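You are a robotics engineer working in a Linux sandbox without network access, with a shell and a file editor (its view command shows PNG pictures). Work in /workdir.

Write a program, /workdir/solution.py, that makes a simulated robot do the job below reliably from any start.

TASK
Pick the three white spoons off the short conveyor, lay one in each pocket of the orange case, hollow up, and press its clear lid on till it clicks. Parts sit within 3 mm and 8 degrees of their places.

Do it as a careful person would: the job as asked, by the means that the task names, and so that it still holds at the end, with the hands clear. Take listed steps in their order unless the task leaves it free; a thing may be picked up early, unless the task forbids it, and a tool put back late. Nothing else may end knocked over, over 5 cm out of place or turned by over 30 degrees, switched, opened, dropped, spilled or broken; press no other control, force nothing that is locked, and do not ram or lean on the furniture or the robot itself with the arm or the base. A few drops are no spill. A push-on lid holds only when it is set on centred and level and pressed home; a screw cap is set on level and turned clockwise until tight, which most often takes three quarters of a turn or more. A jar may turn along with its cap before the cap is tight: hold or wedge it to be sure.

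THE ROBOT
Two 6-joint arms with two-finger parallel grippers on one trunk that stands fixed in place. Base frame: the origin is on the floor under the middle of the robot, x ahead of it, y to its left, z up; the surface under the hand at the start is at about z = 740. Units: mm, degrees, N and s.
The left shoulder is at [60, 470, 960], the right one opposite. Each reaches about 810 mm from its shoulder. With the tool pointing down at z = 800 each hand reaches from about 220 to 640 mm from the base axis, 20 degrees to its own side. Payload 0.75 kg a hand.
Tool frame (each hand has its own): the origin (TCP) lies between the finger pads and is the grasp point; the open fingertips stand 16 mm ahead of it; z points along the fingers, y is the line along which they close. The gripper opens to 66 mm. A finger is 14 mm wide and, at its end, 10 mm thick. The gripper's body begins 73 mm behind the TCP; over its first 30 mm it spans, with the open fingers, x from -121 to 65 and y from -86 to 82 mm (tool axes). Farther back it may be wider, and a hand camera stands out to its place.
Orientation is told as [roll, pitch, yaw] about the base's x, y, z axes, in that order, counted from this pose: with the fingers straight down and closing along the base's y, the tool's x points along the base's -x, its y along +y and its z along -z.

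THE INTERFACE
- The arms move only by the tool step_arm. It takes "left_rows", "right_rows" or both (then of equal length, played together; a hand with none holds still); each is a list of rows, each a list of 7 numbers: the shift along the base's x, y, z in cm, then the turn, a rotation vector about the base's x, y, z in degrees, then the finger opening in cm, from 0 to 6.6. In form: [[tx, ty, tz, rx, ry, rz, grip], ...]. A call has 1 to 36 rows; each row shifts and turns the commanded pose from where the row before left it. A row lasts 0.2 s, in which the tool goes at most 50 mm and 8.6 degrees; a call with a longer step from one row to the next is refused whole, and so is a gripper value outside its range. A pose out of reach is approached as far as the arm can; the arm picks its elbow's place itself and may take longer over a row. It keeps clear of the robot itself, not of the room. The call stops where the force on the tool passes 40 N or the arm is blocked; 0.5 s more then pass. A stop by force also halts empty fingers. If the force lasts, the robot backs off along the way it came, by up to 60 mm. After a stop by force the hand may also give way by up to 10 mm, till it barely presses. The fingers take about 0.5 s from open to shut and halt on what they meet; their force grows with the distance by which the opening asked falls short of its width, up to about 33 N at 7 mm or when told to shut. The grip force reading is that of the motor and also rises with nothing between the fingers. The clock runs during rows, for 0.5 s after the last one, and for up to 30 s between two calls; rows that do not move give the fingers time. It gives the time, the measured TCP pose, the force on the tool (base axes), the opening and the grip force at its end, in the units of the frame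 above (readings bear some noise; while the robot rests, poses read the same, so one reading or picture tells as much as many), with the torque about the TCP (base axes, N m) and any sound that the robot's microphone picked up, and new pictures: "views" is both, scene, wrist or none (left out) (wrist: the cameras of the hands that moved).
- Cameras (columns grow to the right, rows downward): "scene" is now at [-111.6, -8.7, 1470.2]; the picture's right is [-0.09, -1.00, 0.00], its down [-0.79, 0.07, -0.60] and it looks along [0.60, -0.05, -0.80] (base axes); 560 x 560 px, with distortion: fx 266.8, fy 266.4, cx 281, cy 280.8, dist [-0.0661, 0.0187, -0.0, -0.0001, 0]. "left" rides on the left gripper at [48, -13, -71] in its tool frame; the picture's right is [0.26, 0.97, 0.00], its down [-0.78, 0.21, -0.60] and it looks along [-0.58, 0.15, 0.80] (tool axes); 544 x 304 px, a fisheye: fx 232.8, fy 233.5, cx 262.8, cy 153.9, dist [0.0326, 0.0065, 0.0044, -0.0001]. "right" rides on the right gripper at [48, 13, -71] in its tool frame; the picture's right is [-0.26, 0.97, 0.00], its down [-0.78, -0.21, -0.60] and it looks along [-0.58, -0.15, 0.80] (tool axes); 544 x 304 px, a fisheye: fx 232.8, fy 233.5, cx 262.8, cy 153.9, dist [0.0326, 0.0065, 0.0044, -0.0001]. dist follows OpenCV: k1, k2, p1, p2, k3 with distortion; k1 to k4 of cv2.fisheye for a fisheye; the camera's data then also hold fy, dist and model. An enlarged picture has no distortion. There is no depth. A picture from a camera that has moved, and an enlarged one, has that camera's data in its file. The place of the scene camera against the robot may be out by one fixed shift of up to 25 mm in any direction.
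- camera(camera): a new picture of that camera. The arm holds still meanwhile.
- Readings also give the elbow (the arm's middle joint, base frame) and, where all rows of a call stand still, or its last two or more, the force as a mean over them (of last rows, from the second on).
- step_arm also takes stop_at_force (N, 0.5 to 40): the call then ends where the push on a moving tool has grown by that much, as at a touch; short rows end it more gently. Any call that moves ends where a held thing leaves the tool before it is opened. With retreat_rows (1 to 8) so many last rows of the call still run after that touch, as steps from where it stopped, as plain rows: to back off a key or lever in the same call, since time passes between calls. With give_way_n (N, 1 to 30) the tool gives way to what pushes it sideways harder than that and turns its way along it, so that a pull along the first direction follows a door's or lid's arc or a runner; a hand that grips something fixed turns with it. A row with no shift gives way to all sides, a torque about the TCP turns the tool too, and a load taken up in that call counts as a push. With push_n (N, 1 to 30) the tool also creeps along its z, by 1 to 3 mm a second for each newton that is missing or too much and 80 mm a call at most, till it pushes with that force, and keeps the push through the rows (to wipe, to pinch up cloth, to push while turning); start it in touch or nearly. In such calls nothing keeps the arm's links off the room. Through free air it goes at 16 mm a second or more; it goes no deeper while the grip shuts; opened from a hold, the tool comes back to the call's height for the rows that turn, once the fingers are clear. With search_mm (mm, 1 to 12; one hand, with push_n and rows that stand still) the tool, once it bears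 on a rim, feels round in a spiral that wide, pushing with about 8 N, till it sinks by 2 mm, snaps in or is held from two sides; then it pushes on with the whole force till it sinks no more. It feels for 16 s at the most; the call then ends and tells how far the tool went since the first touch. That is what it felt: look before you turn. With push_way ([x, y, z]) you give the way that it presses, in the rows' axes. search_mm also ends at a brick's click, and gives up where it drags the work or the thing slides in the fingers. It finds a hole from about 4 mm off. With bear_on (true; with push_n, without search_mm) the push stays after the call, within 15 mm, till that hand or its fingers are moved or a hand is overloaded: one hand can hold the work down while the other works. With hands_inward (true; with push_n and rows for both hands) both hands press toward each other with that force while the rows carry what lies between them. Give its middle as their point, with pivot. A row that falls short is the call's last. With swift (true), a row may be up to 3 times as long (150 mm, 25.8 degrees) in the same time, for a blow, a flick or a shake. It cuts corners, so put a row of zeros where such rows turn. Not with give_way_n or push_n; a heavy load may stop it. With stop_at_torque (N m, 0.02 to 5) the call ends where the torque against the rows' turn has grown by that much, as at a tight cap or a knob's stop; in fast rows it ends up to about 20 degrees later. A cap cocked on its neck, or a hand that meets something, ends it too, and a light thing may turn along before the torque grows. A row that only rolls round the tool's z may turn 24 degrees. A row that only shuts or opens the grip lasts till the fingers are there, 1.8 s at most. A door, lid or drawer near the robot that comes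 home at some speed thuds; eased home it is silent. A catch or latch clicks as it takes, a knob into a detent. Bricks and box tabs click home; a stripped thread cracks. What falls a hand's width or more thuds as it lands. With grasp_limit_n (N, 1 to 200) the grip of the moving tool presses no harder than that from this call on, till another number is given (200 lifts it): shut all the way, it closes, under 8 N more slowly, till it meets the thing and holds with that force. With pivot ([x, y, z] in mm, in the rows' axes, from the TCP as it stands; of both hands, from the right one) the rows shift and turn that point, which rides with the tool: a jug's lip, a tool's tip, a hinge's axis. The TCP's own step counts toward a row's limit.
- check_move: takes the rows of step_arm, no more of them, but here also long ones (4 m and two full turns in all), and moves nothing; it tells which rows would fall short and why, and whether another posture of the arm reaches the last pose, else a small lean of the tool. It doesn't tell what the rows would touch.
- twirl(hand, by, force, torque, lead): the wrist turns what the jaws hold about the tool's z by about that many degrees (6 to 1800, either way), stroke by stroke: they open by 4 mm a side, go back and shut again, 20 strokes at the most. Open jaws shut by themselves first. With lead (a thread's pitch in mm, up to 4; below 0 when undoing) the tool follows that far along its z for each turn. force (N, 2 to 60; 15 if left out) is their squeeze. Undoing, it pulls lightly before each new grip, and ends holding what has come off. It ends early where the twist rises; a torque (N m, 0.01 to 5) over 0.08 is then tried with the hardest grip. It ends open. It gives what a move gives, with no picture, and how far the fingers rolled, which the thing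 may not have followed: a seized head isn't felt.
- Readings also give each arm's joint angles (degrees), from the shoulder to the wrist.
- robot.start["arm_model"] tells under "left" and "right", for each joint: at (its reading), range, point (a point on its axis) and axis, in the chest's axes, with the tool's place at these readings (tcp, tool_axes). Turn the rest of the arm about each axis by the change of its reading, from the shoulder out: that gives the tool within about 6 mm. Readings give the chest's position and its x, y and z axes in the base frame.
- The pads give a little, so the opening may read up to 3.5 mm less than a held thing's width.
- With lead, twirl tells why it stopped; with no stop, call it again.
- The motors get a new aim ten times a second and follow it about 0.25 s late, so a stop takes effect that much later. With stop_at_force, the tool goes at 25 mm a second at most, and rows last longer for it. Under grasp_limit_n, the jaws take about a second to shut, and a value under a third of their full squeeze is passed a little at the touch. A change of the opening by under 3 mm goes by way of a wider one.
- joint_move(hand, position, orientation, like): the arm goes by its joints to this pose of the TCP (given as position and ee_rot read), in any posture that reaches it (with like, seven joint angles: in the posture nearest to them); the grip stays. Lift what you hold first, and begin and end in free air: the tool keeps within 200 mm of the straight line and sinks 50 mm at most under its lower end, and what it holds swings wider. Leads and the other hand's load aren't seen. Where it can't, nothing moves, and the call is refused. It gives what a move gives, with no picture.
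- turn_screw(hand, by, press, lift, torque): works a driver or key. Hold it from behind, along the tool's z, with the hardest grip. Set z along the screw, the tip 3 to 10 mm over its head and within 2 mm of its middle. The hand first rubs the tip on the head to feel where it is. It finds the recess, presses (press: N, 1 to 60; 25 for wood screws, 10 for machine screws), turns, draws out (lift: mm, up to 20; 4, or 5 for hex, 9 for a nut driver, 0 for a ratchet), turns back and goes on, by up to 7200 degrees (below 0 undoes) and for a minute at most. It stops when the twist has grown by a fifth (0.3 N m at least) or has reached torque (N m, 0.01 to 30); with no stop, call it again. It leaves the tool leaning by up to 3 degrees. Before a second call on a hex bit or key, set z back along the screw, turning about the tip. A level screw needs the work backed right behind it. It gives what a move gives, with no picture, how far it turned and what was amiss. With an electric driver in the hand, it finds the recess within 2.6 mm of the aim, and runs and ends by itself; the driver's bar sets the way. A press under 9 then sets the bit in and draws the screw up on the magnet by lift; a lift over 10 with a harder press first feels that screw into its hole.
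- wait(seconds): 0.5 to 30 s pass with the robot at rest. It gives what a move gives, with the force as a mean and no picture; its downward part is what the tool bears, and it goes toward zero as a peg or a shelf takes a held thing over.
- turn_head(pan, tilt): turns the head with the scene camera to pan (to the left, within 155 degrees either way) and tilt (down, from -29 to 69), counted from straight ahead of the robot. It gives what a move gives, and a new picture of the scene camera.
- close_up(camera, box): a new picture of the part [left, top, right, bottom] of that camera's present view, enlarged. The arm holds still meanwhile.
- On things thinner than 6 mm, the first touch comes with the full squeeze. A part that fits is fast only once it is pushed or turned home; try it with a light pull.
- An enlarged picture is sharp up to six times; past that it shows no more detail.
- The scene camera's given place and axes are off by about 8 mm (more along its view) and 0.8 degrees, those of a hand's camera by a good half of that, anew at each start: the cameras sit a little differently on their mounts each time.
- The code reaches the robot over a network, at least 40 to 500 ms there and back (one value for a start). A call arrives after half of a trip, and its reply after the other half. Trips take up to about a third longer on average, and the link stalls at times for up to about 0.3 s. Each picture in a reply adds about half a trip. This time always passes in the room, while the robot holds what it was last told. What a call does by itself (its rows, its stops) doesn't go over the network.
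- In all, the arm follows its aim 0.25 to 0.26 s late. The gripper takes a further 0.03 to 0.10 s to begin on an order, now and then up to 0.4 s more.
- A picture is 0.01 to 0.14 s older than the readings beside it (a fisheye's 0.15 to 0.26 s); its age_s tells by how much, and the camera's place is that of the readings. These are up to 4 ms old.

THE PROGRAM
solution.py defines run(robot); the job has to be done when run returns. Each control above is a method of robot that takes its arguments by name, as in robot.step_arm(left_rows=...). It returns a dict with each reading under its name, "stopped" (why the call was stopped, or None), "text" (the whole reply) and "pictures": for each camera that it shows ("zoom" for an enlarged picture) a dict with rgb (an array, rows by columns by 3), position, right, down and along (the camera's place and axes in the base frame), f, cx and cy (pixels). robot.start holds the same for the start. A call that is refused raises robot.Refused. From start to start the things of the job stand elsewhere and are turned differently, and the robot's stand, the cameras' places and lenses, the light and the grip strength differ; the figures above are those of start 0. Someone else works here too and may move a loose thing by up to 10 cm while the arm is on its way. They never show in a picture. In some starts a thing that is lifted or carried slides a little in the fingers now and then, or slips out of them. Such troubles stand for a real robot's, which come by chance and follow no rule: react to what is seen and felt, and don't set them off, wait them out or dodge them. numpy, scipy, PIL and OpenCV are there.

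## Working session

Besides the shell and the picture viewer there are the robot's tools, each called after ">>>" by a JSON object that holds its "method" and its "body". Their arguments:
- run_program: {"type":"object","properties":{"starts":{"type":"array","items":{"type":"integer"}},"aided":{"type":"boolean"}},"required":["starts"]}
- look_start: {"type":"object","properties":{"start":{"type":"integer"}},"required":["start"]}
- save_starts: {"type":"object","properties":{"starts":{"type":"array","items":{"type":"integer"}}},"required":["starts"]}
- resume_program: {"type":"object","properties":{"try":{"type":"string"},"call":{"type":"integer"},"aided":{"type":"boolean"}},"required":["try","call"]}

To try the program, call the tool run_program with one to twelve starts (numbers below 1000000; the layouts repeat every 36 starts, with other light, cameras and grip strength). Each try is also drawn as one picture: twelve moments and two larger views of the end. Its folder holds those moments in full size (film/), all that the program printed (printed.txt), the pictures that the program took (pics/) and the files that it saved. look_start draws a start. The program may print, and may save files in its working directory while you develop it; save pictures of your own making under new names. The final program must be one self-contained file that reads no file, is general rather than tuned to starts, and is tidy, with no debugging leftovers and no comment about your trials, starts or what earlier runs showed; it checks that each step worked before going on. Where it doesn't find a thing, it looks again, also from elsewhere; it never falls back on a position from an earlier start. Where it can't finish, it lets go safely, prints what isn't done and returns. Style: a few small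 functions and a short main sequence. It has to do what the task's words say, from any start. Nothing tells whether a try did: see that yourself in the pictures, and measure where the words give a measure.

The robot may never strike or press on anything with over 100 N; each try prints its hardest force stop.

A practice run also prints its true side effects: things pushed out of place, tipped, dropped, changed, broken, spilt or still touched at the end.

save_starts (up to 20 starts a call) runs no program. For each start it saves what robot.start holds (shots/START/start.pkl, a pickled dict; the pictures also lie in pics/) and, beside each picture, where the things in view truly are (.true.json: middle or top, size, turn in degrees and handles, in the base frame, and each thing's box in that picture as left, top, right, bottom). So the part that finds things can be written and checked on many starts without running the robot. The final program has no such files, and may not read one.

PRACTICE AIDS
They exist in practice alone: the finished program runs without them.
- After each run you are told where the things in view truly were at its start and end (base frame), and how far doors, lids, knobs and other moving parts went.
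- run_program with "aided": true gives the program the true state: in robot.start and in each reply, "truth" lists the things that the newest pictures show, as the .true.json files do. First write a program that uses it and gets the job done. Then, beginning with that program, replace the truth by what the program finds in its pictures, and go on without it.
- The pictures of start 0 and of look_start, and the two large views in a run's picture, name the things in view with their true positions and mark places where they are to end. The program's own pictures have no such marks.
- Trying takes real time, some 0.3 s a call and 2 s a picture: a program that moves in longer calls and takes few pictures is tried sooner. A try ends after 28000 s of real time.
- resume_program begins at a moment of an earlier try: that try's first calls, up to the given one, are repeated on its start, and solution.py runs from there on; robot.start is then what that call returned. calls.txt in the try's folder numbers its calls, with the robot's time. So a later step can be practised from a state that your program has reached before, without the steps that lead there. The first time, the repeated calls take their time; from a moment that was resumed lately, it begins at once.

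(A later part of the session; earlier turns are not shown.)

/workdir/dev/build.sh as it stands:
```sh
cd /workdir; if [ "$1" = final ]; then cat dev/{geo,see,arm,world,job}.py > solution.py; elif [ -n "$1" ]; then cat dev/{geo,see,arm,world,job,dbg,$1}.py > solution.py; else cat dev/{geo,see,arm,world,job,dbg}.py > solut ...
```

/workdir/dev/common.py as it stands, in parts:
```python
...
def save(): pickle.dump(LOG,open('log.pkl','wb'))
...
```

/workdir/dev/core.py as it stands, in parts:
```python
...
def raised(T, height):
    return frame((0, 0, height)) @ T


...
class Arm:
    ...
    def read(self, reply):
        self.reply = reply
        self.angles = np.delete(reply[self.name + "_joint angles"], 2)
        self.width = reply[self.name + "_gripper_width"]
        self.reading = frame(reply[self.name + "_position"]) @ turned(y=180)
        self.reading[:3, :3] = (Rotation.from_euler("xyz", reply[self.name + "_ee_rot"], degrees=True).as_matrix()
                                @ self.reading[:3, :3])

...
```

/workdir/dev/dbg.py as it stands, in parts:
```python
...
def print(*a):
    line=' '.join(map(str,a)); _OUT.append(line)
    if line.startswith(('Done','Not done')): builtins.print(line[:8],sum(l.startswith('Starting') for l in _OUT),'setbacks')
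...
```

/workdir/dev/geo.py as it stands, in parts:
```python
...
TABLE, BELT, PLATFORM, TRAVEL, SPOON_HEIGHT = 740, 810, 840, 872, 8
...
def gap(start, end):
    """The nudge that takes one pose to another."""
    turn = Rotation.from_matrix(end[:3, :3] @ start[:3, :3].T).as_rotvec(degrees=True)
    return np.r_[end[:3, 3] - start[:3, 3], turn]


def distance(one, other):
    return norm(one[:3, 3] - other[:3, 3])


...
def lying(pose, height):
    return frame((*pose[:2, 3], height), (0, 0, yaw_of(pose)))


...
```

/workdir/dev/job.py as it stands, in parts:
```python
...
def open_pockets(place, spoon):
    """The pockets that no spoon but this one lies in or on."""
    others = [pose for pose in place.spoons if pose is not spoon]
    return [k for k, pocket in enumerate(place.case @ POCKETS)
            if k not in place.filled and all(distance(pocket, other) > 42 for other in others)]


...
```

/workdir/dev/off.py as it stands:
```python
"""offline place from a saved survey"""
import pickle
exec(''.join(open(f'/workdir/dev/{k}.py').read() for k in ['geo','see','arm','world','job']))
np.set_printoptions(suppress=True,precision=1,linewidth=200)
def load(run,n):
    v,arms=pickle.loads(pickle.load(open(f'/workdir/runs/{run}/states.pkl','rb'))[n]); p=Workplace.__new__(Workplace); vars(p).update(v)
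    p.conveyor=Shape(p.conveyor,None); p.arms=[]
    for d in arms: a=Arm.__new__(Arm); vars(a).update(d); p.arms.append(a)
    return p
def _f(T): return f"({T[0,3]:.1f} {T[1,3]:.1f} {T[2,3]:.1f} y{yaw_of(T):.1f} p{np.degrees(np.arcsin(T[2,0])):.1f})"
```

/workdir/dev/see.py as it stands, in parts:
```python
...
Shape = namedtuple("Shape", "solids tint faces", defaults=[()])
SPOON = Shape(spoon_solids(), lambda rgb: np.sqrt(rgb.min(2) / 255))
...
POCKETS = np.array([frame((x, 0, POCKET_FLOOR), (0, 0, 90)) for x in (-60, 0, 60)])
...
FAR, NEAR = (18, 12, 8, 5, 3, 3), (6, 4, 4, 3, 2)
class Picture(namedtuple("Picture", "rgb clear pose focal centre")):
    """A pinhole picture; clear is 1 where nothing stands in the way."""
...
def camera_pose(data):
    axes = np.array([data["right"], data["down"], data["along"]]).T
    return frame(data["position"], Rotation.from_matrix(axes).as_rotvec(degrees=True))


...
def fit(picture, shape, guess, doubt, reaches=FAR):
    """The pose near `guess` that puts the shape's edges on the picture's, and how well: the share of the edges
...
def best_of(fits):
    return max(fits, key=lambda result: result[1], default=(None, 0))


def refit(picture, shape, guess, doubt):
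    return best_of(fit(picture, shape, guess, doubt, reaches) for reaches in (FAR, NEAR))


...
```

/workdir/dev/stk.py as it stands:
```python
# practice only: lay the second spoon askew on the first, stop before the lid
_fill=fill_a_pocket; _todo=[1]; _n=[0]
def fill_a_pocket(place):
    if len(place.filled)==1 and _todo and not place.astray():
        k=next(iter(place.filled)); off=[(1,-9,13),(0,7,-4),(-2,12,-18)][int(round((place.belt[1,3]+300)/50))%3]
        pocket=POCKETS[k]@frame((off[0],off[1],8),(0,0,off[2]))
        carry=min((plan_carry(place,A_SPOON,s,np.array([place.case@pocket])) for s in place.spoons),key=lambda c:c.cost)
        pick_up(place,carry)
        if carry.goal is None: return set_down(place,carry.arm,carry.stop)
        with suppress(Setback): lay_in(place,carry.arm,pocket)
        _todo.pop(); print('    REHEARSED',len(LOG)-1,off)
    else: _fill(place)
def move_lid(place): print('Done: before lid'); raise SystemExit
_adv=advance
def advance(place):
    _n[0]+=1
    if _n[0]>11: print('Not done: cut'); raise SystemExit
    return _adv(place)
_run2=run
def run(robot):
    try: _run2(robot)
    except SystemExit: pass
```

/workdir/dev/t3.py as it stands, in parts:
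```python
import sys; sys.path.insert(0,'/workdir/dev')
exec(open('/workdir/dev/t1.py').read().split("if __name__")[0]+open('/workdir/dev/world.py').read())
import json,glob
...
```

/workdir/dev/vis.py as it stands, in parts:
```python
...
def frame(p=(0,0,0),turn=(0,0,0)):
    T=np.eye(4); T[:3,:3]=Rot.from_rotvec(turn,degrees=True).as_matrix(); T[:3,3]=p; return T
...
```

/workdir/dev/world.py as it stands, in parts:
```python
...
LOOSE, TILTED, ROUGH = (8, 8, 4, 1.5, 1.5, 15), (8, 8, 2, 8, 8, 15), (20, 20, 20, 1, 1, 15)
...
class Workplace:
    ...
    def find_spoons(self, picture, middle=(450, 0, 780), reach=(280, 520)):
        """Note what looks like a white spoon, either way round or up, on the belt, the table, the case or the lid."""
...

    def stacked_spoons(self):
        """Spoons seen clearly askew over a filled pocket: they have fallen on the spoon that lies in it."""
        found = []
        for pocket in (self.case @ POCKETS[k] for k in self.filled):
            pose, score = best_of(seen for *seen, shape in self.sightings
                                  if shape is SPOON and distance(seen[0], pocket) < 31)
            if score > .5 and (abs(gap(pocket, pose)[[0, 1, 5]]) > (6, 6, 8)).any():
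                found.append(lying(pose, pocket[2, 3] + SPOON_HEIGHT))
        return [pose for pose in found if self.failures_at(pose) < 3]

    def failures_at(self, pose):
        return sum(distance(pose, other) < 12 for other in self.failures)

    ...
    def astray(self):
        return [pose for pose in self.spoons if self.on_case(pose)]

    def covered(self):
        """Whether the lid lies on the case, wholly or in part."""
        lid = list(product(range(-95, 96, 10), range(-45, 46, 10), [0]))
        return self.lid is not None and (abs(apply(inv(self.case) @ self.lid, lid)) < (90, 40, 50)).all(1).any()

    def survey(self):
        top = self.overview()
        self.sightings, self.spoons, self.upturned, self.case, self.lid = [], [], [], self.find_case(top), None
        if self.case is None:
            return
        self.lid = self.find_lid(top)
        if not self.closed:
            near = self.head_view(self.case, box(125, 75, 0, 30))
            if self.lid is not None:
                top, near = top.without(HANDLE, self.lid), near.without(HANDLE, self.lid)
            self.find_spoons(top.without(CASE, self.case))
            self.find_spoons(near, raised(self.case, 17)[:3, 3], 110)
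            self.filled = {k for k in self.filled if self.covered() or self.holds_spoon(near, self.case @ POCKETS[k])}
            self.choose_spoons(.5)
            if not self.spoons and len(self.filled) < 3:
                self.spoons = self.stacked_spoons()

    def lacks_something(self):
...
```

```bash
cd /workdir; cp dev/v68/solution.py solution.py; for n in 186 189 192; do echo == $n; sed -n '/REHEARSED/,$p' runs/070_start$n/dbg.txt | grep -v settle | cut -c1-260 | head -48; done
```

```text
== 186
    REHEARSED 109 (1, -9, 13)
survey 114 265.8 case (341.7 207.3 740.0 y102.4 r-0.0 p-0.1) lid (351.2 -77.5 740.0 y76.5 r-0.0 p-0.0) [(474, -57, 810, 180)] {2} tilts [((328.0, 276.0, 766.0), 3), ((331.0, 267.0, 758.0), 3)]
plan 114 spoon right cost 1.8 from (473.9 -56.7 810.0 y179.9 r0.0 p0.0) lean 10 roll 0 to (284.8 25.0 740.0 y-90.0 r0.0 p0.0) None
    117 long spoon (478.0 -59.6 810.4 y179.9 r0.0 p0.0) d [ 4.1 -2.9  0.4 -0. ] 0.77 true [482.0, -60.0, 814.0] y-180.0 t0
    119 long spoon (478.6 -59.7 810.8 y179.8 r-0.4 p-0.9) d [ 0.6 -0.1  0.4 -0.1] 0.92 true [482.0, -60.0, 814.0] y-180.0 t0
    gripped 122 32.9 7.4
survey 134 320.2 case (341.7 207.3 740.0 y102.4 r-0.0 p-0.1) lid (351.2 -77.5 740.0 y76.7 r-0.0 p-0.0) [(284, 28, 740, -90)] {2} tilts [((328.0, 276.0, 766.0), 3), ((331.0, 267.0, 758.0), 3)]
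plan 134 spoon left cost -0.4 from (284.5 28.0 740.0 y-90.2 r0.0 p-0.0) lean -0 roll 0 to (341.7 207.4 754.0 y-167.6 r0.1 p-0.0) 1
    136 long spoon (284.2 25.0 741.0 y-90.0 r0.0 p0.0) d [-0.2 -3.   1.   0.2] 0.88 true [288.0, 25.0, 744.0] y-89.0 t0
    138 long spoon (284.6 24.5 741.7 y-89.8 r0.7 p0.3) d [ 0.3 -0.4  0.8  0.2] 0.92 true [288.0, 25.0, 744.0] y-89.0 t0
    gripped 140 32.8 7.6
  # 142 345.6 stopped in row 7 (left hand): the held thing left the tool; the commanded pose is now the  
Starting the step again: stopped in row 7 (left hand): the held thing left the tool; the commanded pose is now the measured one
survey 148 354.2 case (341.7 207.3 740.0 y102.4 r-0.0 p-0.1) lid (351.2 -77.5 740.0 y76.8 r-0.0 p-0.0) [(309, 58, 741, -164)] {2} UPTURNED (308.6 57.5 740.6 y-164.1 r0.0 p-0.0) tilts [((313.0, 55.0, 744.0), 180), ((328.0, 276.0, 766.0), 3), ((331.0, 267.0, 758
plan 148 upturned spoon left cost 2.4 from (308.6 57.5 740.6 y-164.1 r0.0 p-0.0) lean -0 roll 0 to (476.8 145.0 810.0 y15.0 r0.0 p0.0) None
    150 long spoon (309.3 55.7 741.4 y-163.8 r0.0 p-0.0) d [ 0.7 -1.9  0.8  0.3] 0.87 true [313.0, 55.0, 744.0] y-163.0 t180
    152 long spoon (309.9 55.6 741.4 y-163.7 r-0.1 p0.9) d [ 0.7 -0.1  0.   0.1] 0.91 true [313.0, 55.0, 744.0] y-163.0 t180
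    gripped 159 33.0 4.1
survey 171 409.1 case (341.7 207.3 740.0 y102.4 r-0.0 p-0.1) lid (351.2 -77.5 740.0 y76.8 r-0.0 p-0.0) [(474, 144, 810, 19)] {2} UPTURNED (474.2 143.9 810.3 y18.9 r0.0 p0.0) tilts [((328.0, 276.0, 766.0), 3), ((331.0, 267.0, 758.0), 3), ((481.0, 144.0, 814.0),
plan 171 upturned spoon left cost 0.0 from (474.2 143.9 810.3 y18.9 r0.0 p0.0) lean 42 roll 0 to (348.9 70.0 773.5 y-0.0 r0.0 p-80.0) 34
    173 long spoon (479.0 145.5 811.2 y19.2 r0.0 p0.0) d [4.8 1.7 0.9 0.3] 0.75 true [481.0, 144.0, 814.0] y19.0 t180
    175 long spoon (479.0 146.1 811.3 y19.1 r-1.3 p-2.0) d [ 0.   0.5  0.2 -0.1] 0.91 true [481.0, 144.0, 814.0] y19.0 t180
    gripped 180 13.7 3.5
  # 182 439.8 stopped in row 12 (left hand): the held thing left the tool; the commanded pose is now the 
Starting the step again: stopped in row 12 (left hand): the held thing left the tool; the commanded pose is now the measured one
survey 187 446.7 case (341.7 207.4 740.0 y102.4 r-0.0 p-0.1) lid (351.2 -77.5 740.0 y76.7 r-0.0 p-0.0) [(457, 153, 811, 152)] {2} UPTURNED (457.1 153.1 810.6 y152.1 r0.0 p0.0) tilts [((328.0, 276.0, 766.0), 3), ((331.0, 267.0, 758.0), 3), ((464.0, 153.0, 814.0
plan 187 upturned spoon left cost 2.4 from (457.1 153.1 810.6 y152.1 r0.0 p0.0) lean -0 roll 0 to (476.8 175.0 810.0 y45.0 r0.0 p0.0) None
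    189 long spoon (460.7 155.1 811.1 y151.1 r0.0 p0.0) d [ 3.6  2.   0.5 -1. ] 0.91 true [464.0, 153.0, 814.0] y151.0 t180
    191 long spoon (460.8 155.2 811.3 y151.1 r0.5 p1.7) d [ 0.1  0.1  0.2 -0.1] 0.92 true [464.0, 153.0, 814.0] y151.0 t180
    gripped 199 33.3 3.7
survey 209 493.7 case (341.7 207.3 740.0 y102.4 r-0.0 p-0.1) lid (351.2 -77.5 740.0 y76.7 r-0.0 p-0.0) [(468, 165, 810, 54)] {2} UPTURNED (467.7 165.4 810.2 y54.1 r0.0 p0.0) tilts [((328.0, 276.0, 766.0), 3), ((331.0, 267.0, 758.0), 3), ((474.0, 166.0, 814.0),
plan 209 upturned spoon left cost 0.1 from (467.7 165.4 810.2 y54.1 r0.0 p0.0) lean 37 roll 0 to (348.9 70.0 773.5 y-0.0 r0.0 p-80.0) 34
    211 long spoon (471.3 168.4 810.9 y54.2 r0.0 p0.0) d [3.6 3.  0.7 0. ] 0.78 true [474.0, 166.0, 814.0] y55.0 t180
    213 long spoon (471.8 168.6 810.9 y54.3 r-0.9 p-1.4) d [ 0.5  0.2 -0.1  0.1] 0.91 true [474.0, 166.0, 814.0] y55.0 t180
    gripped 218 13.8 5.9
survey 229 543.3 case (341.7 207.3 740.0 y102.4 r-0.0 p-0.1) lid (351.2 -77.5 740.0 y76.9 r-0.0 p-0.0) [(311, 75, 740, 2)] {2} tilts [((328.0, 276.0, 766.0), 3), ((331.0, 267.0, 758.0), 3)]
    232 long spoon (311.7 73.4 740.1 y2.6 r0.0 p0.0) d [ 0.5 -1.4  0.1  0.7] 0.76 true [314.0, 72.0, 744.0] y2.0 t0
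    slid 237 left (356.6 73.9 759.7 y0.7 r0.0 p10.0) [-33.   0.   0.] 0.0
Not done: cut
== 189
    REHEARSED 104 (-2, 12, -18)
survey 109 234.7 case (336.8 341.9 740.0 y-98.8 r0.2 p0.1) lid (306.6 2.3 740.0 y89.2 r-0.0 p-0.0) [(472, -14, 810, 91), (347, 416, 757, -24)] set() true [346.0, 408.0, 758.0] y-9.0 t4 tilts [((346.0, 408.0, 758.0), 4), ((346.0, 421.0, 766.0), 4)]
plan 109 spoon left cost -1.1 from (346.9 415.7 756.8 y-24.1 r0.0 p0.0) lean -0 roll 0 to (345.9 401.2 753.9 y-8.8 r-0.1 p0.2) 0
    111 long spoon (346.1 414.3 758.1 y-26.8 r0.0 p0.0) d [-0.8 -1.4  1.4 -2.7] 0.64 true [346.0, 408.0, 758.0] y-9.0 t4
    113 long spoon (345.8 414.3 760.0 y-26.7 r-1.0 p2.0) d [-0.2  0.   1.8  0. ] 0.83 true [346.0, 408.0, 758.0] y-9.0 t4
    gripped 116 32.6 6.9
    119 held long spoon [ 0.7  0.8 -2.8 -0.1  1.2 -0.3] 0.56 true [346.0, 411.0, 807.0] y-9.0 t9
    119 spoon case (337.1 344.5 739.3 y-98.8 r0.2 p0.1) d [ 0.3  2.6 -0.7  0. ] 0.67 true [339.0, 350.0, 750.0] y-98.0 t0
    121 held long spoon [ 1.4 -0.2 -2.  -0.5  1.2 -0.8] 0.64 true [347.0, 410.0, 783.0] y-9.0 t9
    121 spoon case (337.4 344.4 739.7 y-98.7 r0.2 p0.1) d [ 0.4 -0.1  0.4  0.1] 0.64 true [339.0, 350.0, 750.0] y-98.0 t0
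    128 spoon case (336.2 345.9 739.3 y-98.3 r0.2 p0.1) d [-1.2  1.4 -0.4  0.4] 0.58 true [338.0, 352.0, 750.0] y-98.0 t0
    seated 128 False [ 0.6 -1.8  0.  -0.2 -0.1 -0.1] 0.49 131 (array([-0.1, -1.5, -0. ]), 758.0, 0)
Starting the step again: the spoon has not gone down into its pocket
survey 133 272.2 case (336.2 345.6 740.0 y-98.4 r0.2 p0.1) lid (306.7 2.3 740.0 y89.3 r-0.0 p-0.0) [(351, 410, 757, -6), (472, -14, 810, 91)] set() true [346.0, 410.0, 758.0] y-8.0 t0 tilts []
plan 133 spoon left cost 0.8 from (351.3 410.5 756.9 y-5.8 r0.0 p0.0) lean -0 roll -4 to (344.9 405.0 753.9 y-8.4 r-0.1 p0.2) 0
    135 long spoon (350.3 408.7 758.4 y-7.2 r0.0 p0.0) d [-1.1 -1.8  1.5 -1.4] 0.68 true [346.0, 410.0, 758.0] y-8.0 t0
    137 long spoon (349.4 408.8 761.0 y-7.3 r0.2 p1.1) d [-0.9  0.2  2.6 -0.1] 0.90 true [346.0, 410.0, 758.0] y-8.0 t0
    gripped 139 32.7 7.2
    142 held long spoon [-0.1  0.1 -1.5 -0.1 -0.2  0.8] 0.58 true [348.0, 413.0, 806.0] y-8.0 t0
    142 spoon case (336.3 345.8 739.0 y-98.2 r0.2 p0.1) d [ 0.1  0.3 -1.   0.2] 0.70 true [338.0, 352.0, 750.0] y-98.0 t0
    144 held long spoon [-0.2  0.  -0.1  0.3  0.4  0. ] 0.74 true [345.0, 413.0, 782.0] y-8.0 t0
    144 spoon case (336.3 345.7 739.2 y-98.2 r0.2 p0.1) d [ 0.1 -0.1  0.2  0. ] 0.65 true [338.0, 352.0, 750.0] y-98.0 t0
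    151 spoon case (336.2 345.9 739.3 y-98.2 r0.2 p0.1) d [-0.1  0.2  0.1 -0.1] 0.62 true [338.0, 352.0, 750.0] y-98.0 t0
    seated 151 False [ -0.2  -0.1   2.7   0.8 -10.4   0.7] 0.49 138 (array([-1.4,  0.4,  2. ]), 758.0, 0)
Starting the step again: the spoon has not gone down into its pocket
survey 156 309.2 case (336.3 345.6 740.0 y-98.4 r0.2 p0.1) lid (306.6 2.3 740.0 y89.2 r-0.0 p-0.0) [(345, 407, 757, -5), (472, -14, 810, 91)] set() true [345.0, 412.0, 758.0] y-6.0 t0 tilts []
plan 156 spoon left cost -0.6 from (344.8 406.9 756.9 y-4.9 r0.0 p0.0) lean -0 roll 0 to (345.0 405.0 753.9 y-8.4 r-0.1 p0.2) 0
    158 long spoon (343.4 405.1 758.4 y-6.8 r0.0 p0.0) d [-1.4 -1.8  1.5 -1.8] 0.89 true [345.0, 412.0, 758.0] y-6.0 t0
    160 long spoon (343.0 405.6 761.1 y-6.6 r1.5 p1.0) d [-0.4  0.6  2.7  0.2] 0.93 true [345.0, 412.0, 758.0] y-6.0 t0
    gripped 162 33.2 7.4
    165 held long spoon [-1.5  0.  -1.7 -0.6 -0.2 -1.1] 0.54 true [347.0, 412.0, 806.0] y-7.0 t1
    165 spoon case (336.2 346.0 739.0 y-98.2 r0.2 p0.1) d [-0.1  0.4 -1.   0.2] 0.66 true [338.0, 352.0, 750.0] y-98.0 t0
    167 held long spoon [-0.   0.  -0.2  0.1  0.2  0. ] 0.78 true [348.0, 411.0, 783.0] y-8.0 t0
    167 spoon case (336.4 345.7 739.2 y-98.2 r0.2 p0.1) d [ 0.2 -0.3  0.2 -0. ] 0.62 true [338.0, 352.0, 750.0] y-98.0 t0
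    177 spoon case (336.1 346.1 739.3 y-98.2 r0.2 p0.1) d [-0.3  0.4  0.1 -0. ] 0.53 true [338.0, 352.0, 750.0] y-98.0 t0
    seated 177 False [ 1.9  2.5  2.6  2.6 -9.7  2.8] 0.45 136 (array([-2.3, -0.7,  3. ]), 758.0, 0)
Starting the step again: the spoon has not gone down into its pocket
survey 182 348.3 case (336.2 345.6 740.0 y-98.4 r0.2 p0.1) lid (306.6 2.3 740.0 y89.3 r-0.0 p-0.0) [(347, 408, 757, -5), (472, -14, 810, 91)] set() true [344.0, 411.0, 758.0] y-5.0 t0 tilts []
plan 182 spoon left cost -0.2 from (347.5 408.3 756.9 y-4.5 r0.0 p0.0) lean -0 roll 0 to (344.9 405.0 753.9 y-8.4 r-0.1 p0.2) 0
    184 long spoon (346.1 406.8 758.3 y-6.0 r0.0 p0.0) d [-1.3 -1.5  1.4 -1.5] 0.80 true [344.0, 411.0, 758.0] y-5.0 t0
    186 long spoon (345.9 406.8 760.5 y-6.1 r1.6 p1.7) d [-0.2 -0.   2.3 -0.1] 0.74 true [344.0, 411.0, 758.0] y-5.0 t0
    gripped 188 33.4 7.4
    191 held long spoon [ 0.4 -0.4 -3.  -0.7 -2.5 -1.3] 0.75 true [346.0, 411.0, 807.0] y-7.0 t1
    191 spoon case (335.7 346.0 739.1 y-97.9 r0.2 p0.1) d [-0.6  0.4 -0.9  0.4] 0.68 true [337.0, 352.0, 750.0] y-97.0 t0
    193 held long spoon [ 0.1 -0.  -0.7 -0.7  1.4  0. ] 0.77 true [345.0, 411.0, 779.0] y-8.0 t3
    193 spoon case (335.8 345.8 739.3 y-98.0 r0.2 p0.1) d [ 0.1 -0.3  0.3 -0. ] 0.61 true [337.0, 352.0, 750.0] y-97.0 t0
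    200 spoon case (335.6 346.0 739.3 y-98.0 r0.2 p0.1) d [-0.2  0.2 -0.  -0. ] 0.64 true [337.0, 352.0, 750.0] y-97.0 t0
    seated 200 True [ 0.6 -0.2  0.1 -0.1 -0.6 -3.3] 0.38 137 (array([0.6, 0.5, 4. ]), 758.0, 0)
== 192
    REHEARSED 131 (-2, 12, -18)
survey 136 307.4 case (329.7 -31.2 740.0 y72.1 r-0.0 p0.1) lid (356.4 -281.1 740.0 y119.9 r0.0 p-0.0) [(492, 157, 810, 76), (312, -102, 757, 146)] set() true [309.0, -104.0, 766.0] y144.0 t4 tilts [((309.0, -104.0, 766.0), 4), ((310.0, -90.0, 758.0), 4)]
plan 136 spoon right cost -0.2 from (312.4 -101.9 756.9 y145.5 r0.0 p0.0) lean -0 roll 0 to (311.2 -88.3 754.0 y162.1 r-0.1 p-0.0) 0
    138 long spoon (309.6 -103.9 758.9 y144.8 r0.0 p0.0) d [-2.8 -2.   2.  -0.8] 0.69 true [309.0, -104.0, 766.0] y144.0 t4
    140 long spoon (309.8 -103.2 760.8 y144.7 r-0.4 p0.6) d [ 0.2  0.7  1.9 -0. ] 0.85 true [309.0, -104.0, 766.0] y144.0 t4
    gripped 145 32.5 7.6
    148 held long spoon [-0.7  0.2 -1.1 -0.   0.8 -1.9] 0.43 true [312.0, -89.0, 805.0] y164.0 t1
    148 spoon case (329.5 -32.2 739.0 y72.0 r-0.0 p0.1) d [-0.2 -1.  -1.1 -0. ] 0.69 true [330.0, -33.0, 750.0] y72.0 t0
    150 held long spoon [ 0.1  0.  -0.1  0.1  0.2  0. ] 0.44 true [313.0, -86.0, 786.0] y162.0 t2
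    150 spoon case (330.1 -32.1 739.5 y72.0 r-0.0 p0.1) d [ 0.6  0.1  0.6 -0.1] 0.65 true [330.0, -33.0, 750.0] y72.0 t0
    157 spoon case (329.9 -31.8 739.3 y72.0 r-0.0 p0.1) d [-0.2  0.3 -0.3  0. ] 0.72 true [330.0, -33.0, 750.0] y72.0 t0
    seated 157 False [-1.7 -2.4  1.8 -2.9  8.8 -5.1] 0.47 129 (array([-0.2, -4.3, -5. ]), 759.0, 23)
Starting the step again: the spoon has not gone down into its pocket
survey 162 348.9 case (329.7 -31.2 740.0 y72.1 r-0.0 p0.1) lid (356.4 -281.1 740.0 y119.8 r0.0 p-0.0) [(492, 157, 810, 76), (313, -90, 757, 165)] set() true [313.0, -86.0, 759.0] y157.0 t23 tilts [((308.0, -94.0, 766.0), 45), ((313.0, -86.0, 759.0), 23)]
plan 162 spoon right cost 0.0 from (312.8 -90.5 757.1 y165.2 r0.0 p0.0) lean 10 roll 0 to (311.3 -88.3 754.0 y162.1 r-0.1 p-0.0) 0
    164 FAILED spot long spoon expected (312.8 -90.5 757.1 y165.2 r0.0 p0.0) last (289.5 -82.5 757.2 y-168.3 r-0.1 p0.2) 0.09 true [313.0, -86.0, 759.0] y157.0 t23
Starting the step again: a thing is no longer where it was
survey 169 369.4 case (329.7 -31.2 740.0 y72.1 r0.0 p0.1) lid (356.4 -281.1 740.0 y119.8 r0.0 p-0.0) [(492, 157, 810, 76), (313, -90, 757, 165)] set() true [313.0, -86.0, 759.0] y157.0 t23 tilts [((308.0, -94.0, 766.0), 45), ((313.0, -86.0, 759.0), 23)]
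plan 169 spoon right cost 0.1 from (312.8 -90.5 757.1 y165.2 r0.0 p0.0) lean -10 roll 0 to (311.3 -88.3 754.0 y162.1 r-0.1 p0.0) 0
    171 FAILED spot long spoon expected (312.8 -90.5 757.1 y165.2 r0.0 p0.0) last (309.6 -90.8 757.1 y147.0 r-1.5 p-1.7) 0.25 true [313.0, -86.0, 759.0] y157.0 t23
Starting the step again: a thing is no longer where it was
survey 175 387.6 case (329.7 -31.2 740.0 y72.1 r0.0 p0.1) lid (356.4 -281.1 740.0 y119.9 r0.0 p-0.0) [(492, 157, 810, 76), (313, -90, 757, 165)] set() true [313.0, -86.0, 759.0] y157.0 t23 tilts [((308.0, -94.0, 766.0), 45), ((313.0, -86.0, 759.0), 23)]
plan 175 spoon right cost 0.2 from (312.8 -90.5 757.1 y165.2 r0.0 p0.0) lean -10 roll 0 to (311.3 -88.3 754.0 y162.1 r-0.1 p0.0) 0
    178 FAILED spot long spoon expected (312.8 -90.5 757.1 y165.2 r0.0 p0.0) last (308.1 -89.2 757.2 y145.4 r-0.2 p1.4) 0.33 true [313.0, -86.0, 759.0] y157.0 t23
Starting the step again: a thing is no longer where it was
survey 183 414.0 case (329.7 -31.2 740.0 y72.1 r0.0 p0.1) lid (356.3 -281.1 740.0 y119.9 r0.0 p-0.0) [(492, 157, 810, 76), (313, -90, 757, 165)] set() true [313.0, -86.0, 759.0] y157.0 t23 tilts [((308.0, -94.0, 766.0), 45), ((313.0, -86.0, 759.0), 23)]
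plan 183 spoon right cost 0.4 from (312.8 -90.5 757.1 y165.2 r0.0 p0.0) lean -0 roll 0 to (329.7 -31.2 754.0 y162.1 r-0.1 p0.0) 1
    186 FAILED spot long spoon expected (312.8 -90.5 757.1 y165.2 r0.0 p0.0) last (309.1 -90.3 757.1 y146.7 r0.1 p-0.0) 0.28 true [313.0, -86.0, 759.0] y157.0 t23
Starting the step again: a thing is no longer where it was
survey 191 440.5 case (329.7 -31.2 740.0 y72.1 r0.0 p0.1) lid (356.4 -281.1 740.0 y119.9 r0.0 p-0.0) [(492, 157, 810, 76), (313, -90, 757, 165)] set() true [313.0, -86.0, 759.0] y157.0 t23 tilts [((308.0, -94.0, 766.0), 45), ((313.0, -86.0, 759.0), 23)]
plan 191 spoon right cost 0.0 from (312.8 -90.5 757.1 y165.1 r0.0 p0.0) lean -0 roll 0 to (311.3 -88.3 754.0 y162.1 r-0.1 p0.0) 0
    193 FAILED spot long spoon expected (312.8 -90.5 757.1 y165.1 r0.0 p0.0) last (309.7 -90.8 757.1 y146.3 r-0.5 p-0.4) 0.26 true [313.0, -86.0, 759.0] y157.0 t23
Starting the step again: a thing is no longer where it was
Not done: cut
```

```bash
cd /workdir/dev; python3 - <<'E'
s=open('world.py').read()
s=s.replace('''            if not self.spoons and len(self.filled) < 3:
                self.spoons = self.stacked_spoons()
''','''            if self.spoon_hidden():
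                self.spoons += self.stacked_spoons()
''')
s=s.replace('''    def stacked_spoons(self):
''','''    def spoon_hidden(self):
        return len(self.filled) + len(self.spoons) < 3

    def stacked_spoons(self):
''')
open('world.py','w').write(s)
j=open('job.py').read()
old='''    """The pockets that no spoon but this one lies in or on."""
    others = [pose for pose in place.spoons if pose is not spoon]
    return [k for k, pocket in enumerate(place.case @ POCKETS)
            if k not in place.filled and all(distance(pocket, other) > 42 for other in others)]
'''
new='''    """The pockets that no other spoon lies in or on; while one is hidden, it may lie under this one."""
    others = [pose for pose in place.spoons if pose is not spoon]
    return [k for k, pocket in enumerate(place.case @ POCKETS)
            if k not in place.filled and all(distance(pocket, other) > 42 for other in others)
            and not (place.spoon_hidden() and distance(pocket, spoon) < 25)]
'''
assert old in j
open('job.py','w').write(j.replace(old,new))
t=open('stk.py').read()
t=t.replace("    else: _fill(place)","    elif not _todo and len(place.filled)>=2 and not place.astray(): print('Done: unstacked'); raise SystemExit\n    else: _fill(place)").replace("_n[0]>11","_n[0]>9")
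open('stk.py','w').write(t)
E
cd ..; bash dev/build.sh stk
```

```text
1266 solution.py
```

>>> {"method": "run_program", "body": {"starts": [186,192], "aided": true}}

```text
start 186: the program ran to its end; ended at 384 s after 170 calls; force stops 0; side effects: none; picture: runs/071_start186/film.png
truly, at the start (base frame, mm): spoon case middle [344.0, 207.0, 750.0], turned 103.0 degrees; long spoon middle [479.0, 258.0, 814.0], turned -159.0 degrees; long spoon middle [485.0, 2.0, 814.0], turned 157.0 degrees; long spoon middle [506.0, -109.0, 814.0], turned -11.0 degrees; case lid middle [356.0, -82.0, 757.0], turned -103.0 degrees; long scorched spoon middle [505.0, 95.0, 814.0], turned 38.0 degrees; long scorched spoon middle [500.0, -200.0, 814.0], turned -160.0 degrees
truly, at the end (base frame, mm): spoon case middle [345.0, 207.0, 750.0], turned 103.0 degrees; long spoon middle [331.0, 265.0, 758.0], turned -168.0 degrees; long spoon middle [416.0, 246.0, 748.0], turned 21.0 degrees; long spoon middle [345.0, 205.0, 758.0], turned -167.0 degrees; case lid middle [356.0, -82.0, 757.0], turned -103.0 degrees; door lever middle [672.0, 661.0, 1021.0], turned to -0.0 degrees (shut 0.0, open 40.0); long scorched spoon middle [500.0, -200.0, 814.0], turned -160.0 degrees
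truly, parts that move: door lever turns from 0 (shut) to 40 (open) degrees: -0 at the start, -0 to -0 on the way, -0 at the end
Done: un 2 setbacks

start 192: the program ran to its end; ended at 526 s after 220 calls; force stops 0; side effects: none; picture: runs/071_start192/film.png
truly, at the start (base frame, mm): spoon case middle [357.0, 11.0, 750.0], turned 62.0 degrees; long spoon middle [498.0, 156.0, 814.0], turned 75.0 degrees; long spoon middle [487.0, -38.0, 814.0], turned 161.0 degrees; long spoon middle [500.0, -168.0, 814.0], turned -78.0 degrees; case lid middle [355.0, -288.0, 757.0], turned -61.0 degrees; long scorched spoon middle [500.0, -250.0, 814.0], turned -160.0 degrees; long scorched spoon middle [505.0, 45.0, 814.0], turned 38.0 degrees
truly, at the end (base frame, mm): spoon case middle [335.0, 24.0, 750.0], turned 73.0 degrees; long spoon middle [351.0, 81.0, 758.0], turned 161.0 degrees; long spoon middle [350.0, 69.0, 766.0], turned 145.0 degrees; long spoon middle [317.0, -33.0, 758.0], turned 163.0 degrees; case lid middle [355.0, -288.0, 757.0], turned -61.0 degrees; door lever middle [672.0, 611.0, 1021.0], turned to -0.0 degrees (shut 0.0, open 40.0); long scorched spoon middle [500.0, -250.0, 814.0], turned -160.0 degrees
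truly, parts that move: door lever turns from 0 (shut) to 40 (open) degrees: -0 at the start, -0 to -0 on the way, -0 at the end
Not done 4 setbacks
```

```bash
cd /workdir; cp dev/v68/solution.py solution.py; for n in 186 192; do echo == $n; sed -n '/REHEARSED/,$p' runs/071_start$n/dbg.txt | grep -v "settle\|spoon case\|held" | cut -c1-240 | head -30; done
```

```text
== 186
    REHEARSED 121 (1, -9, 13)
survey 126 281.5 case (341.5 207.5 740.0 y102.4 r-0.0 p-0.1) lid (351.1 -77.4 740.0 y76.7 r-0.0 p-0.0) [(497, -105, 810, -11), (412, 247, 740, 21)] {2} tilts [((415.0, 246.0, 748.0), 17)]
plan 126 spoon right cost 1.8 from (496.5 -104.5 809.9 y-10.8 r0.0 p0.0) lean -0 roll 0 to (284.8 25.0 740.0 y-90.0 r0.0 p0.0) None
    129 long spoon (503.2 -108.3 811.0 y-10.8 r0.0 p0.0) d [ 6.6 -3.8  1.   0. ] 0.81 true [506.0, -109.0, 814.0] y-11.0 t0
    131 long spoon (503.2 -108.3 811.2 y-11.0 r0.7 p1.6) d [ 0.1  0.   0.2 -0.1] 0.78 true [506.0, -109.0, 814.0] y-11.0 t0
    gripped 135 32.6 7.4
survey 146 330.9 case (341.5 207.5 740.0 y102.4 r-0.0 p-0.1) lid (351.1 -77.4 740.0 y76.8 r-0.0 p-0.0) [(286, 28, 740, -87), (412, 247, 740, 21)] {2} tilts [((415.0, 246.0, 748.0), 17)]
plan 146 spoon left cost -0.4 from (285.5 27.7 740.0 y-86.7 r0.0 p0.0) lean -0 roll 0 to (341.5 207.5 754.0 y-167.6 r0.1 p-0.0) 1
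    148 long spoon (285.2 24.5 741.1 y-88.8 r0.0 p0.0) d [-0.3 -3.2  1.1 -2.1] 0.88 true [289.0, 24.0, 744.0] y-88.0 t0
    150 long spoon (285.3 24.3 741.7 y-88.6 r0.5 p0.2) d [ 0.1 -0.2  0.7  0.2] 0.92 true [289.0, 24.0, 744.0] y-88.0 t0
    gripped 152 32.6 7.2
    seated 164 True [-0.3  1.7  0.6  1.1 -0.3  0.6] 0.91 140 (array([0.4, 1.9, 0. ]), 758.0, 0)
survey 170 381.8 case (341.8 207.5 740.1 y102.5 r-0.0 p-0.0) lid (351.1 -77.4 740.0 y76.7 r-0.0 p-0.0) [(413, 247, 740, 21)] {1, 2} tilts [((416.0, 246.0, 748.0), 17)]
Done: unstacked
== 192
    REHEARSED 150 (-2, 12, -18)
survey 155 325.3 case (334.3 25.9 740.1 y73.4 r-0.1 p0.0) lid (356.0 -281.0 740.0 y119.7 r0.0 p-0.0) [(494, -161, 810, -77)] {2} tilts [((350.0, 69.0, 766.0), 4), ((351.0, 81.0, 758.0), 4)]
plan 155 spoon right cost 0.3 from (494.0 -160.6 809.9 y-77.1 r0.0 p0.0) lean -0 roll 0 to (317.2 -31.6 754.1 y163.4 r-0.0 p-0.1) 0
    157 long spoon (500.2 -164.6 810.7 y-78.3 r0.0 p0.0) d [ 6.2 -4.   0.8 -1.2] 0.80 true [500.0, -168.0, 814.0] y-78.0 t0
    159 long spoon (500.1 -164.5 811.0 y-78.2 r0.2 p1.1) d [-0.1  0.   0.3  0.1] 0.79 true [500.0, -168.0, 814.0] y-78.0 t0
    gripped 162 32.9 8.9
    seated 173 True [-0.  -0.5  0.5 -0.3 -0.1  0.2] 0.70 128 (array([ 0.5, -0.2,  0. ]), 758.0, 0)
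survey 178 370.4 case (334.3 25.8 740.1 y73.4 r-0.1 p0.0) lid (356.0 -281.0 740.0 y119.7 r0.0 p-0.0) [] {0, 2} tilts [((350.0, 69.0, 766.0), 4), ((351.0, 81.0, 758.0), 4)]
plan 188 upturned spoon left cost 5.5 from (440.7 273.8 809.7 y-170.2 r0.0 p-0.0) lean -0 roll 0 to (479.0 175.0 810.0 y-120.0 r0.0 p0.0) None
    190 FAILED spot long spoon expected (440.7 273.8 809.7 y-170.2 r0.0 p-0.0) last (458.5 274.8 809.5 y-161.6 r0.1 p-1.5) 0.12 true [351.0, 81.0, 758.0] y161.0 t4
Starting the step again: a thing is no longer where it was
survey 194 423.9 case (334.3 25.8 740.1 y73.4 r-0.1 p0.0) lid (356.0 -281.0 740.0 y119.7 r0.0 p-0.0) [] {0, 2} tilts [((350.0, 69.0, 766.0), 4), ((351.0, 81.0, 758.0), 4)]
plan 204 upturned spoon left cost 5.9 from (439.2 273.6 809.7 y-169.9 r0.0 p-0.0) lean -0 roll 0 to (479.0 175.0 810.0 y-120.0 r0.0 p0.0) None
    206 FAILED spot long spoon expected (439.2 273.6 809.7 y-169.9 r0.0 p-0.0) last (372.3 -265.8 757.1 y-47.1 r0.4 p0.4) 0.02 true [351.0, 81.0, 758.0] y161.0 t4
Starting the step again: a thing is no longer where it was
survey 210 481.5 case (334.3 25.9 740.1 y73.4 r-0.1 p0.0) lid (356.0 -280.9 740.0 y119.8 r0.0 p-0.0) [] {0, 2} tilts [((350.0, 69.0, 766.0), 4), ((351.0, 81.0, 758.0), 4)]
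Starting the step again: the case, the lid or a white spoon is not to be seen
Not done: cut
```

```bash
cd /workdir/dev; cat > st2.py <<'E'
exec(open("off.py").read())
from PIL import Image
tiles=[]
for run,n,fill in (('071_start192',155,None),('071_start192',178,None),('070_start186',114,None),('070_start189',109,{0}),('070_start192',136,{0})):
    p=load(run,n); p.rail=Shape([p.conveyor.solids[0]*(6/67,1,1)-(61,0,0)],None); L=pickle.load(open(f'/workdir/runs/{run}/log.pkl','rb'))
    d=L[n][2]['pictures']['zoom']; rgb=np.float32(d['rgb']*p.gains)
    near=Picture(rgb,np.ones_like(rgb[...,0]),p.head_fix@camera_pose(d),d['f'],np.array([d['cx'],d['cy']]))
    p.sightings=[]; p.spoons=[]; p.filled=fill or p.filled
    p.find_spoons(near,raised(p.case,17)[:3,3],110)
    print(run,n,p.filled)
    for k in p.filled:
        pocket=p.case@POCKETS[k]; print('  pocket',k,'seated',round(fit(near,SPOON,pocket,LOOSE,NEAR)[1],2))
        for pose,score,shape in p.sightings:
            if distance(pose,pocket)<31: print('     ',gap(np.eye(4),inv(pocket)@pose),round(score,2),shape is SPOON)
    print('  stacked',[_f(x) for x in p.stacked_spoons()])
    tiles.append(Image.fromarray(d['rgb']).resize((400,400)))
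W=Image.new('RGB',(2000,400))
for i,t in enumerate(tiles): W.paste(t,(i*400,0))
W.save('/tmp/a.png')
E
OMP_NUM_THREADS=1 timeout 100 python3 st2.py
```

```text
071_start192 155 {2}
  pocket 2 seated 0.46
      [ -1.    9.4   3.1  -3.7   7.  -24.8] 0.32 True
      [  7.6   8.3   2.8  -3.    1.5 156.8] 0.39 True
      [ 16.4  -3.2   3.    1.   -0.9 -55.8] 0.27 False
      [ 24.3  -6.2   2.8   2.8  -0.6 130. ] 0.2 True
      [-18.9  21.5   2.8   1.2   1.9 -57.3] 0.16 False
      [-19.9  16.3   3.    0.2  -0.6 118.3] 0.11 False
  stacked []
071_start192 178 {0, 2}
  pocket 0 seated 0.58
      [ 2.3 -0.1  2.7  0.3 -4.7  1.1] 0.75 True
      [  10.2    0.3    2.8    2.4    3.5 -177.5] 0.42 True
      [  20.8    9.1    2.9    0.8    0.9 -134.1] 0.23 False
      [12.8  0.9  2.9  0.8  0.3 31.3] 0.24 True
      [ 22.5 -17.    2.9  -0.6  -0.1 116. ] 0.21 False
      [ 14.9  -5.    3.    0.2   1.3 -52.4] 0.24 False
  pocket 2 seated 0.46
      [ -1.    9.4   3.1  -3.7   7.1 -24.8] 0.33 True
      [  7.4   8.4   2.8  -2.3   1.6 156.6] 0.37 True
      [ 16.7  -3.3   3.    1.7  -0.8 -56.7] 0.3 False
      [ 24.4  -6.3   2.8   2.3  -0.4 130.4] 0.14 True
      [-21.9  19.8   3.    2.3  -1.8 -64.7] 0.14 False
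      [-16.8  15.4   2.9  -1.3   0.6 114.6] 0.09 False
  stacked []
070_start186 114 {2}
  pocket 2 seated 0.48
      [ -2.  -11.7   2.9   2.2  -2.3  11.9] 0.77 True
      [   6.5  -10.2    3.    -0.4    1.8 -169.4] 0.62 True
      [ 21.5  -7.8   3.    1.3   3.1 145.6] 0.22 True
      [ 10.3  -4.1   3.1   1.5  -0.2 -32.8] 0.24 False
  stacked ['(328.2 277.8 762.0 y-155.7 p-0.0)']
070_start189 109 {0}
  pocket 0 seated 0.3
      [ -1.2  14.4   2.9  -3.1   1.9 -15.2] 0.68 True
      [  7.1  11.8   3.   -1.8   5.2 161.2] 0.36 True
      [ 17.5   5.3   3.3  -0.8  -1.5 121.2] 0.11 False
      [ 17.6  11.9   3.4   0.1  -1.1 -56.1] 0.12 False
  stacked ['(346.9 415.7 761.9 y-24.1 p0.0)']
070_start192 136 {0}
  pocket 0 seated 0.43
      [ -5.3  12.6   2.9  -2.9  -3.9 -16.6] 0.8 True
      [  2.6  10.3   3.   -1.4   0.9 162.5] 0.47 True
      [  9.1   5.6   3.2  -0.8  -0.1 144.3] 0.18 True
      [  6.1   7.6   3.1  -0.3  -0.3 -45.3] 0.12 False
  stacked ['(312.4 -101.9 762.0 y145.5 p0.0)']
```

View /tmp/a.png

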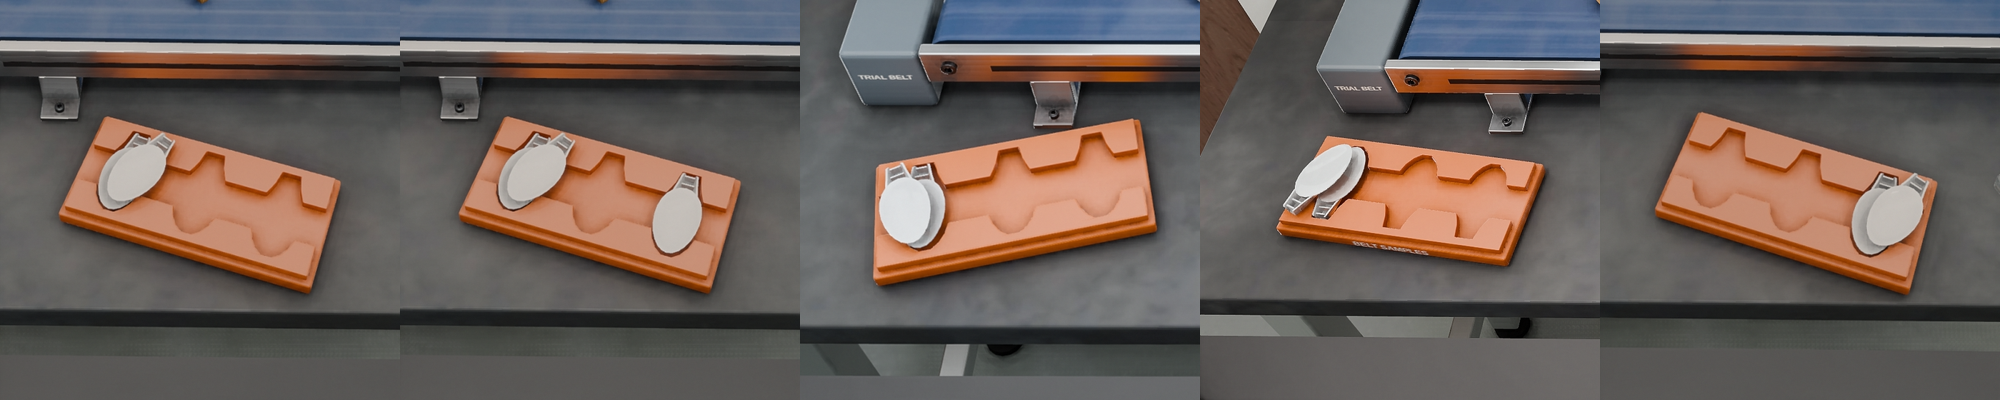

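```bash
cd /workdir/dev; python3 - <<'E'
s=open('world.py').read()
a=s.index('    def stacked_spoons(self):'); b=s.index('    def failures_at(self, pose):')
s=s[:a]+'''    def stacked_spoons(self, picture):
        """Spoons seen clearly askew over a filled pocket: they have fallen on the spoon that lies in it."""
        found = []
        for top in (raised(self.case @ POCKETS[k], SPOON_HEIGHT) for k in self.filled):
            pose, score = best_of(refit(picture, SPOON, top @ frame((0, y, 0), (0, 0, yaw)), TILTED)
                                  for y, yaw in product((-10, 0, 10), (-15, 0, 15)))
            if score > .55 and (abs(gap(np.eye(4), inv(top) @ pose))[[1, 5]] > (6, 8)).any():
                found.append(lying(pose, top[2, 3]))
        return [pose for pose in found if self.failures_at(pose) < 3]

'''+s[b:]
s=s.replace('self.stacked_spoons()','self.stacked_spoons(near)')
open('world.py','w').write(s)
E
cat > st3.py <<'E'
exec(open("off.py").read())
import glob,time
jobs=[('071_start192',155,None),('071_start192',178,None),('070_start186',114,None),('070_start189',109,{0}),('070_start192',136,{0})]
t0=time.time(); seen=0; alarms=0
def go(run,n,fill,L):
    p=load(run,n); d=L[n][2].get('pictures',{}).get('zoom')
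    p.filled=fill or p.filled; p.failures=[]
    if d is None or not p.filled or p.closed or p.case is None or p.covered(): return None
    rgb=np.float32(d['rgb']*p.gains)
    near=Picture(rgb,np.ones_like(rgb[...,0]),p.head_fix@camera_pose(d),d['f'],np.array([d['cx'],d['cy']]))
    return len(p.filled),[_f(x) for x in p.stacked_spoons(near)]
for run,n,fill in jobs: print(run,n,go(run,n,fill,pickle.load(open(f'/workdir/runs/{run}/log.pkl','rb'))))
runs=[f.split('/')[-2] for f in sorted(glob.glob('/workdir/runs/0[56]*/log.pkl'))[::-1] if not f.split('/')[-2].startswith(('067','069'))]+['071_start186']
for run in runs[-1:]+runs[:-1]:
    if time.time()-t0>55: break
    try:
        L=pickle.load(open(f'/workdir/runs/{run}/log.pkl','rb'))
        for n in list(pickle.load(open(f'/workdir/runs/{run}/states.pkl','rb')))[2:9:2]:
            r=go(run,n,None,L)
            if r: seen+=r[0]; alarms+=len(r[1]); r[1] and print('alarm',run,n,r)
    except Exception as e: print(run,repr(e)[:80])
print('seated pockets',seen,'alarms',alarms)
E
OMP_NUM_THREADS=1 timeout 100 python3 st3.py; cd ..; bash dev/build.sh stk
```

```text
071_start192 155 (1, [])
071_start192 178 (2, [])
070_start186 114 (1, ['(325.5 275.7 762.0 y-155.5 p-0.0)'])
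070_start189 109 (1, ['(343.7 412.5 761.9 y-23.3 p0.0)'])
070_start192 136 (1, ['(309.5 -101.3 762.0 y145.8 p0.0)'])
seated pockets 9 alarms 0
1266 solution.py
```

```bash
cd /workdir/dev; cat > st4.py <<'E'
exec(open("off.py").read())
for run,n in (('071_start192',178),('071_start186',170)):
    p=load(run,n); L=pickle.load(open(f'/workdir/runs/{run}/log.pkl','rb')); d=L[n][2]['pictures']['zoom']; rgb=np.float32(d['rgb']*p.gains)
    near=Picture(rgb,np.ones_like(rgb[...,0]),p.head_fix@camera_pose(d),d['f'],np.array([d['cx'],d['cy']]))
    for k in p.filled:
        top=raised(p.case@POCKETS[k],8); print(run,k)
        for s,sc in sorted((refit(near,SPOON,top@frame((0,y,0),(0,0,yaw)),TILTED) for y,yaw in product((-10,0,10),(-15,0,15))),key=lambda r:-r[1])[:5]: print('   ',gap(np.eye(4),inv(top)@s),round(sc,2))
E
OMP_NUM_THREADS=1 timeout 60 python3 st4.py
```

```text
071_start192 0
    [ 5.   0.7 -0.3  1.9 -5.3  1.4] 0.75
    [ 5.1  0.4 -0.5 -0.1 -5.6  1.1] 0.75
    [ 5.1  0.5 -0.4  0.3 -5.5  1.2] 0.75
    [ 5.1  0.5 -0.4  0.3 -5.5  1.1] 0.75
    [ 5.1  0.5 -0.4  0.3 -5.5  1.2] 0.75
071_start192 2
    [ 5.6  4.5 -0.3 -1.7 -3.7 -0.5] 0.51
    [ 5.3  4.6 -0.3 -1.4 -2.8 -0.9] 0.48
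    [ 5.   4.7 -0.2 -1.6 -2.  -1.6] 0.46
    [ 4.3  4.8  0.  -1.6 -0.2 -2.4] 0.43
    [  1.8  11.1   0.1  -2.4   6.8 -24.4] 0.3
071_start186 1
    [ 5.9  3.1 -0.4  0.9 -4.5  1.5] 0.82
    [ 5.9  3.2 -0.4  1.6 -4.4  1.6] 0.77
    [ 5.9  3.3 -0.3  1.9 -4.4  1.7] 0.77
    [ 5.9  3.1 -0.5  0.7 -4.4  1.5] 0.73
    [ 5.9  3.1 -0.5  0.8 -4.4  1.4] 0.73
071_start186 2
    [ 6.1  3.2 -0.5  1.3 -3.6  0.6] 0.77
    [ 6.1  3.2 -0.5  1.3 -3.6  0.5] 0.77
    [ 6.1  3.2 -0.5  1.2 -3.6  0.5] 0.77
    [ 6.2  3.3 -0.3  1.6 -3.5  0.6] 0.77
    [ 6.1  3.3 -0.3  1.6 -3.5  0.6] 0.77
```

```bash
cd /workdir/dev; python3 - <<'E'
s=open('world.py').read()
a=s.index('    def stacked_spoons(self, picture):'); b=s.index('    def failures_at(self, pose):')
s=s[:a]+'''    def stacked_spoons(self):
        """Spoons seen clearly askew over a filled pocket: they have fallen on the spoon that lies in it."""
        found = []
        for pocket in (self.case @ POCKETS[k] for k in self.filled):
            pose, score = best_of(seen for *seen, shape in self.sightings
                                  if shape is SPOON and distance(seen[0], pocket) < 31)
            if score > .55 and (abs(gap(np.eye(4), inv(pocket) @ pose))[[1, 5]] > (6, 8)).any():
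                found.append(lying(pose, pocket[2, 3] + SPOON_HEIGHT))
        return [pose for pose in found if self.failures_at(pose) < 3]

'''+s[b:]
s=s.replace('self.stacked_spoons(near)','self.stacked_spoons()')
open('world.py','w').write(s)
t=open('stk.py').read()
t=t.replace("off=[(1,-9,13),(0,7,-4),(-2,12,-18)][int(round((place.belt[1,3]+300)/50))%3]","off=(-2,12,-18) if place.case[1,3]>280 else (1,-9,13)").replace("_n[0]>9","_n[0]>6")
open('stk.py','w').write(t)
E
cd ..; bash dev/build.sh stk
```

```text
1266 solution.py
```

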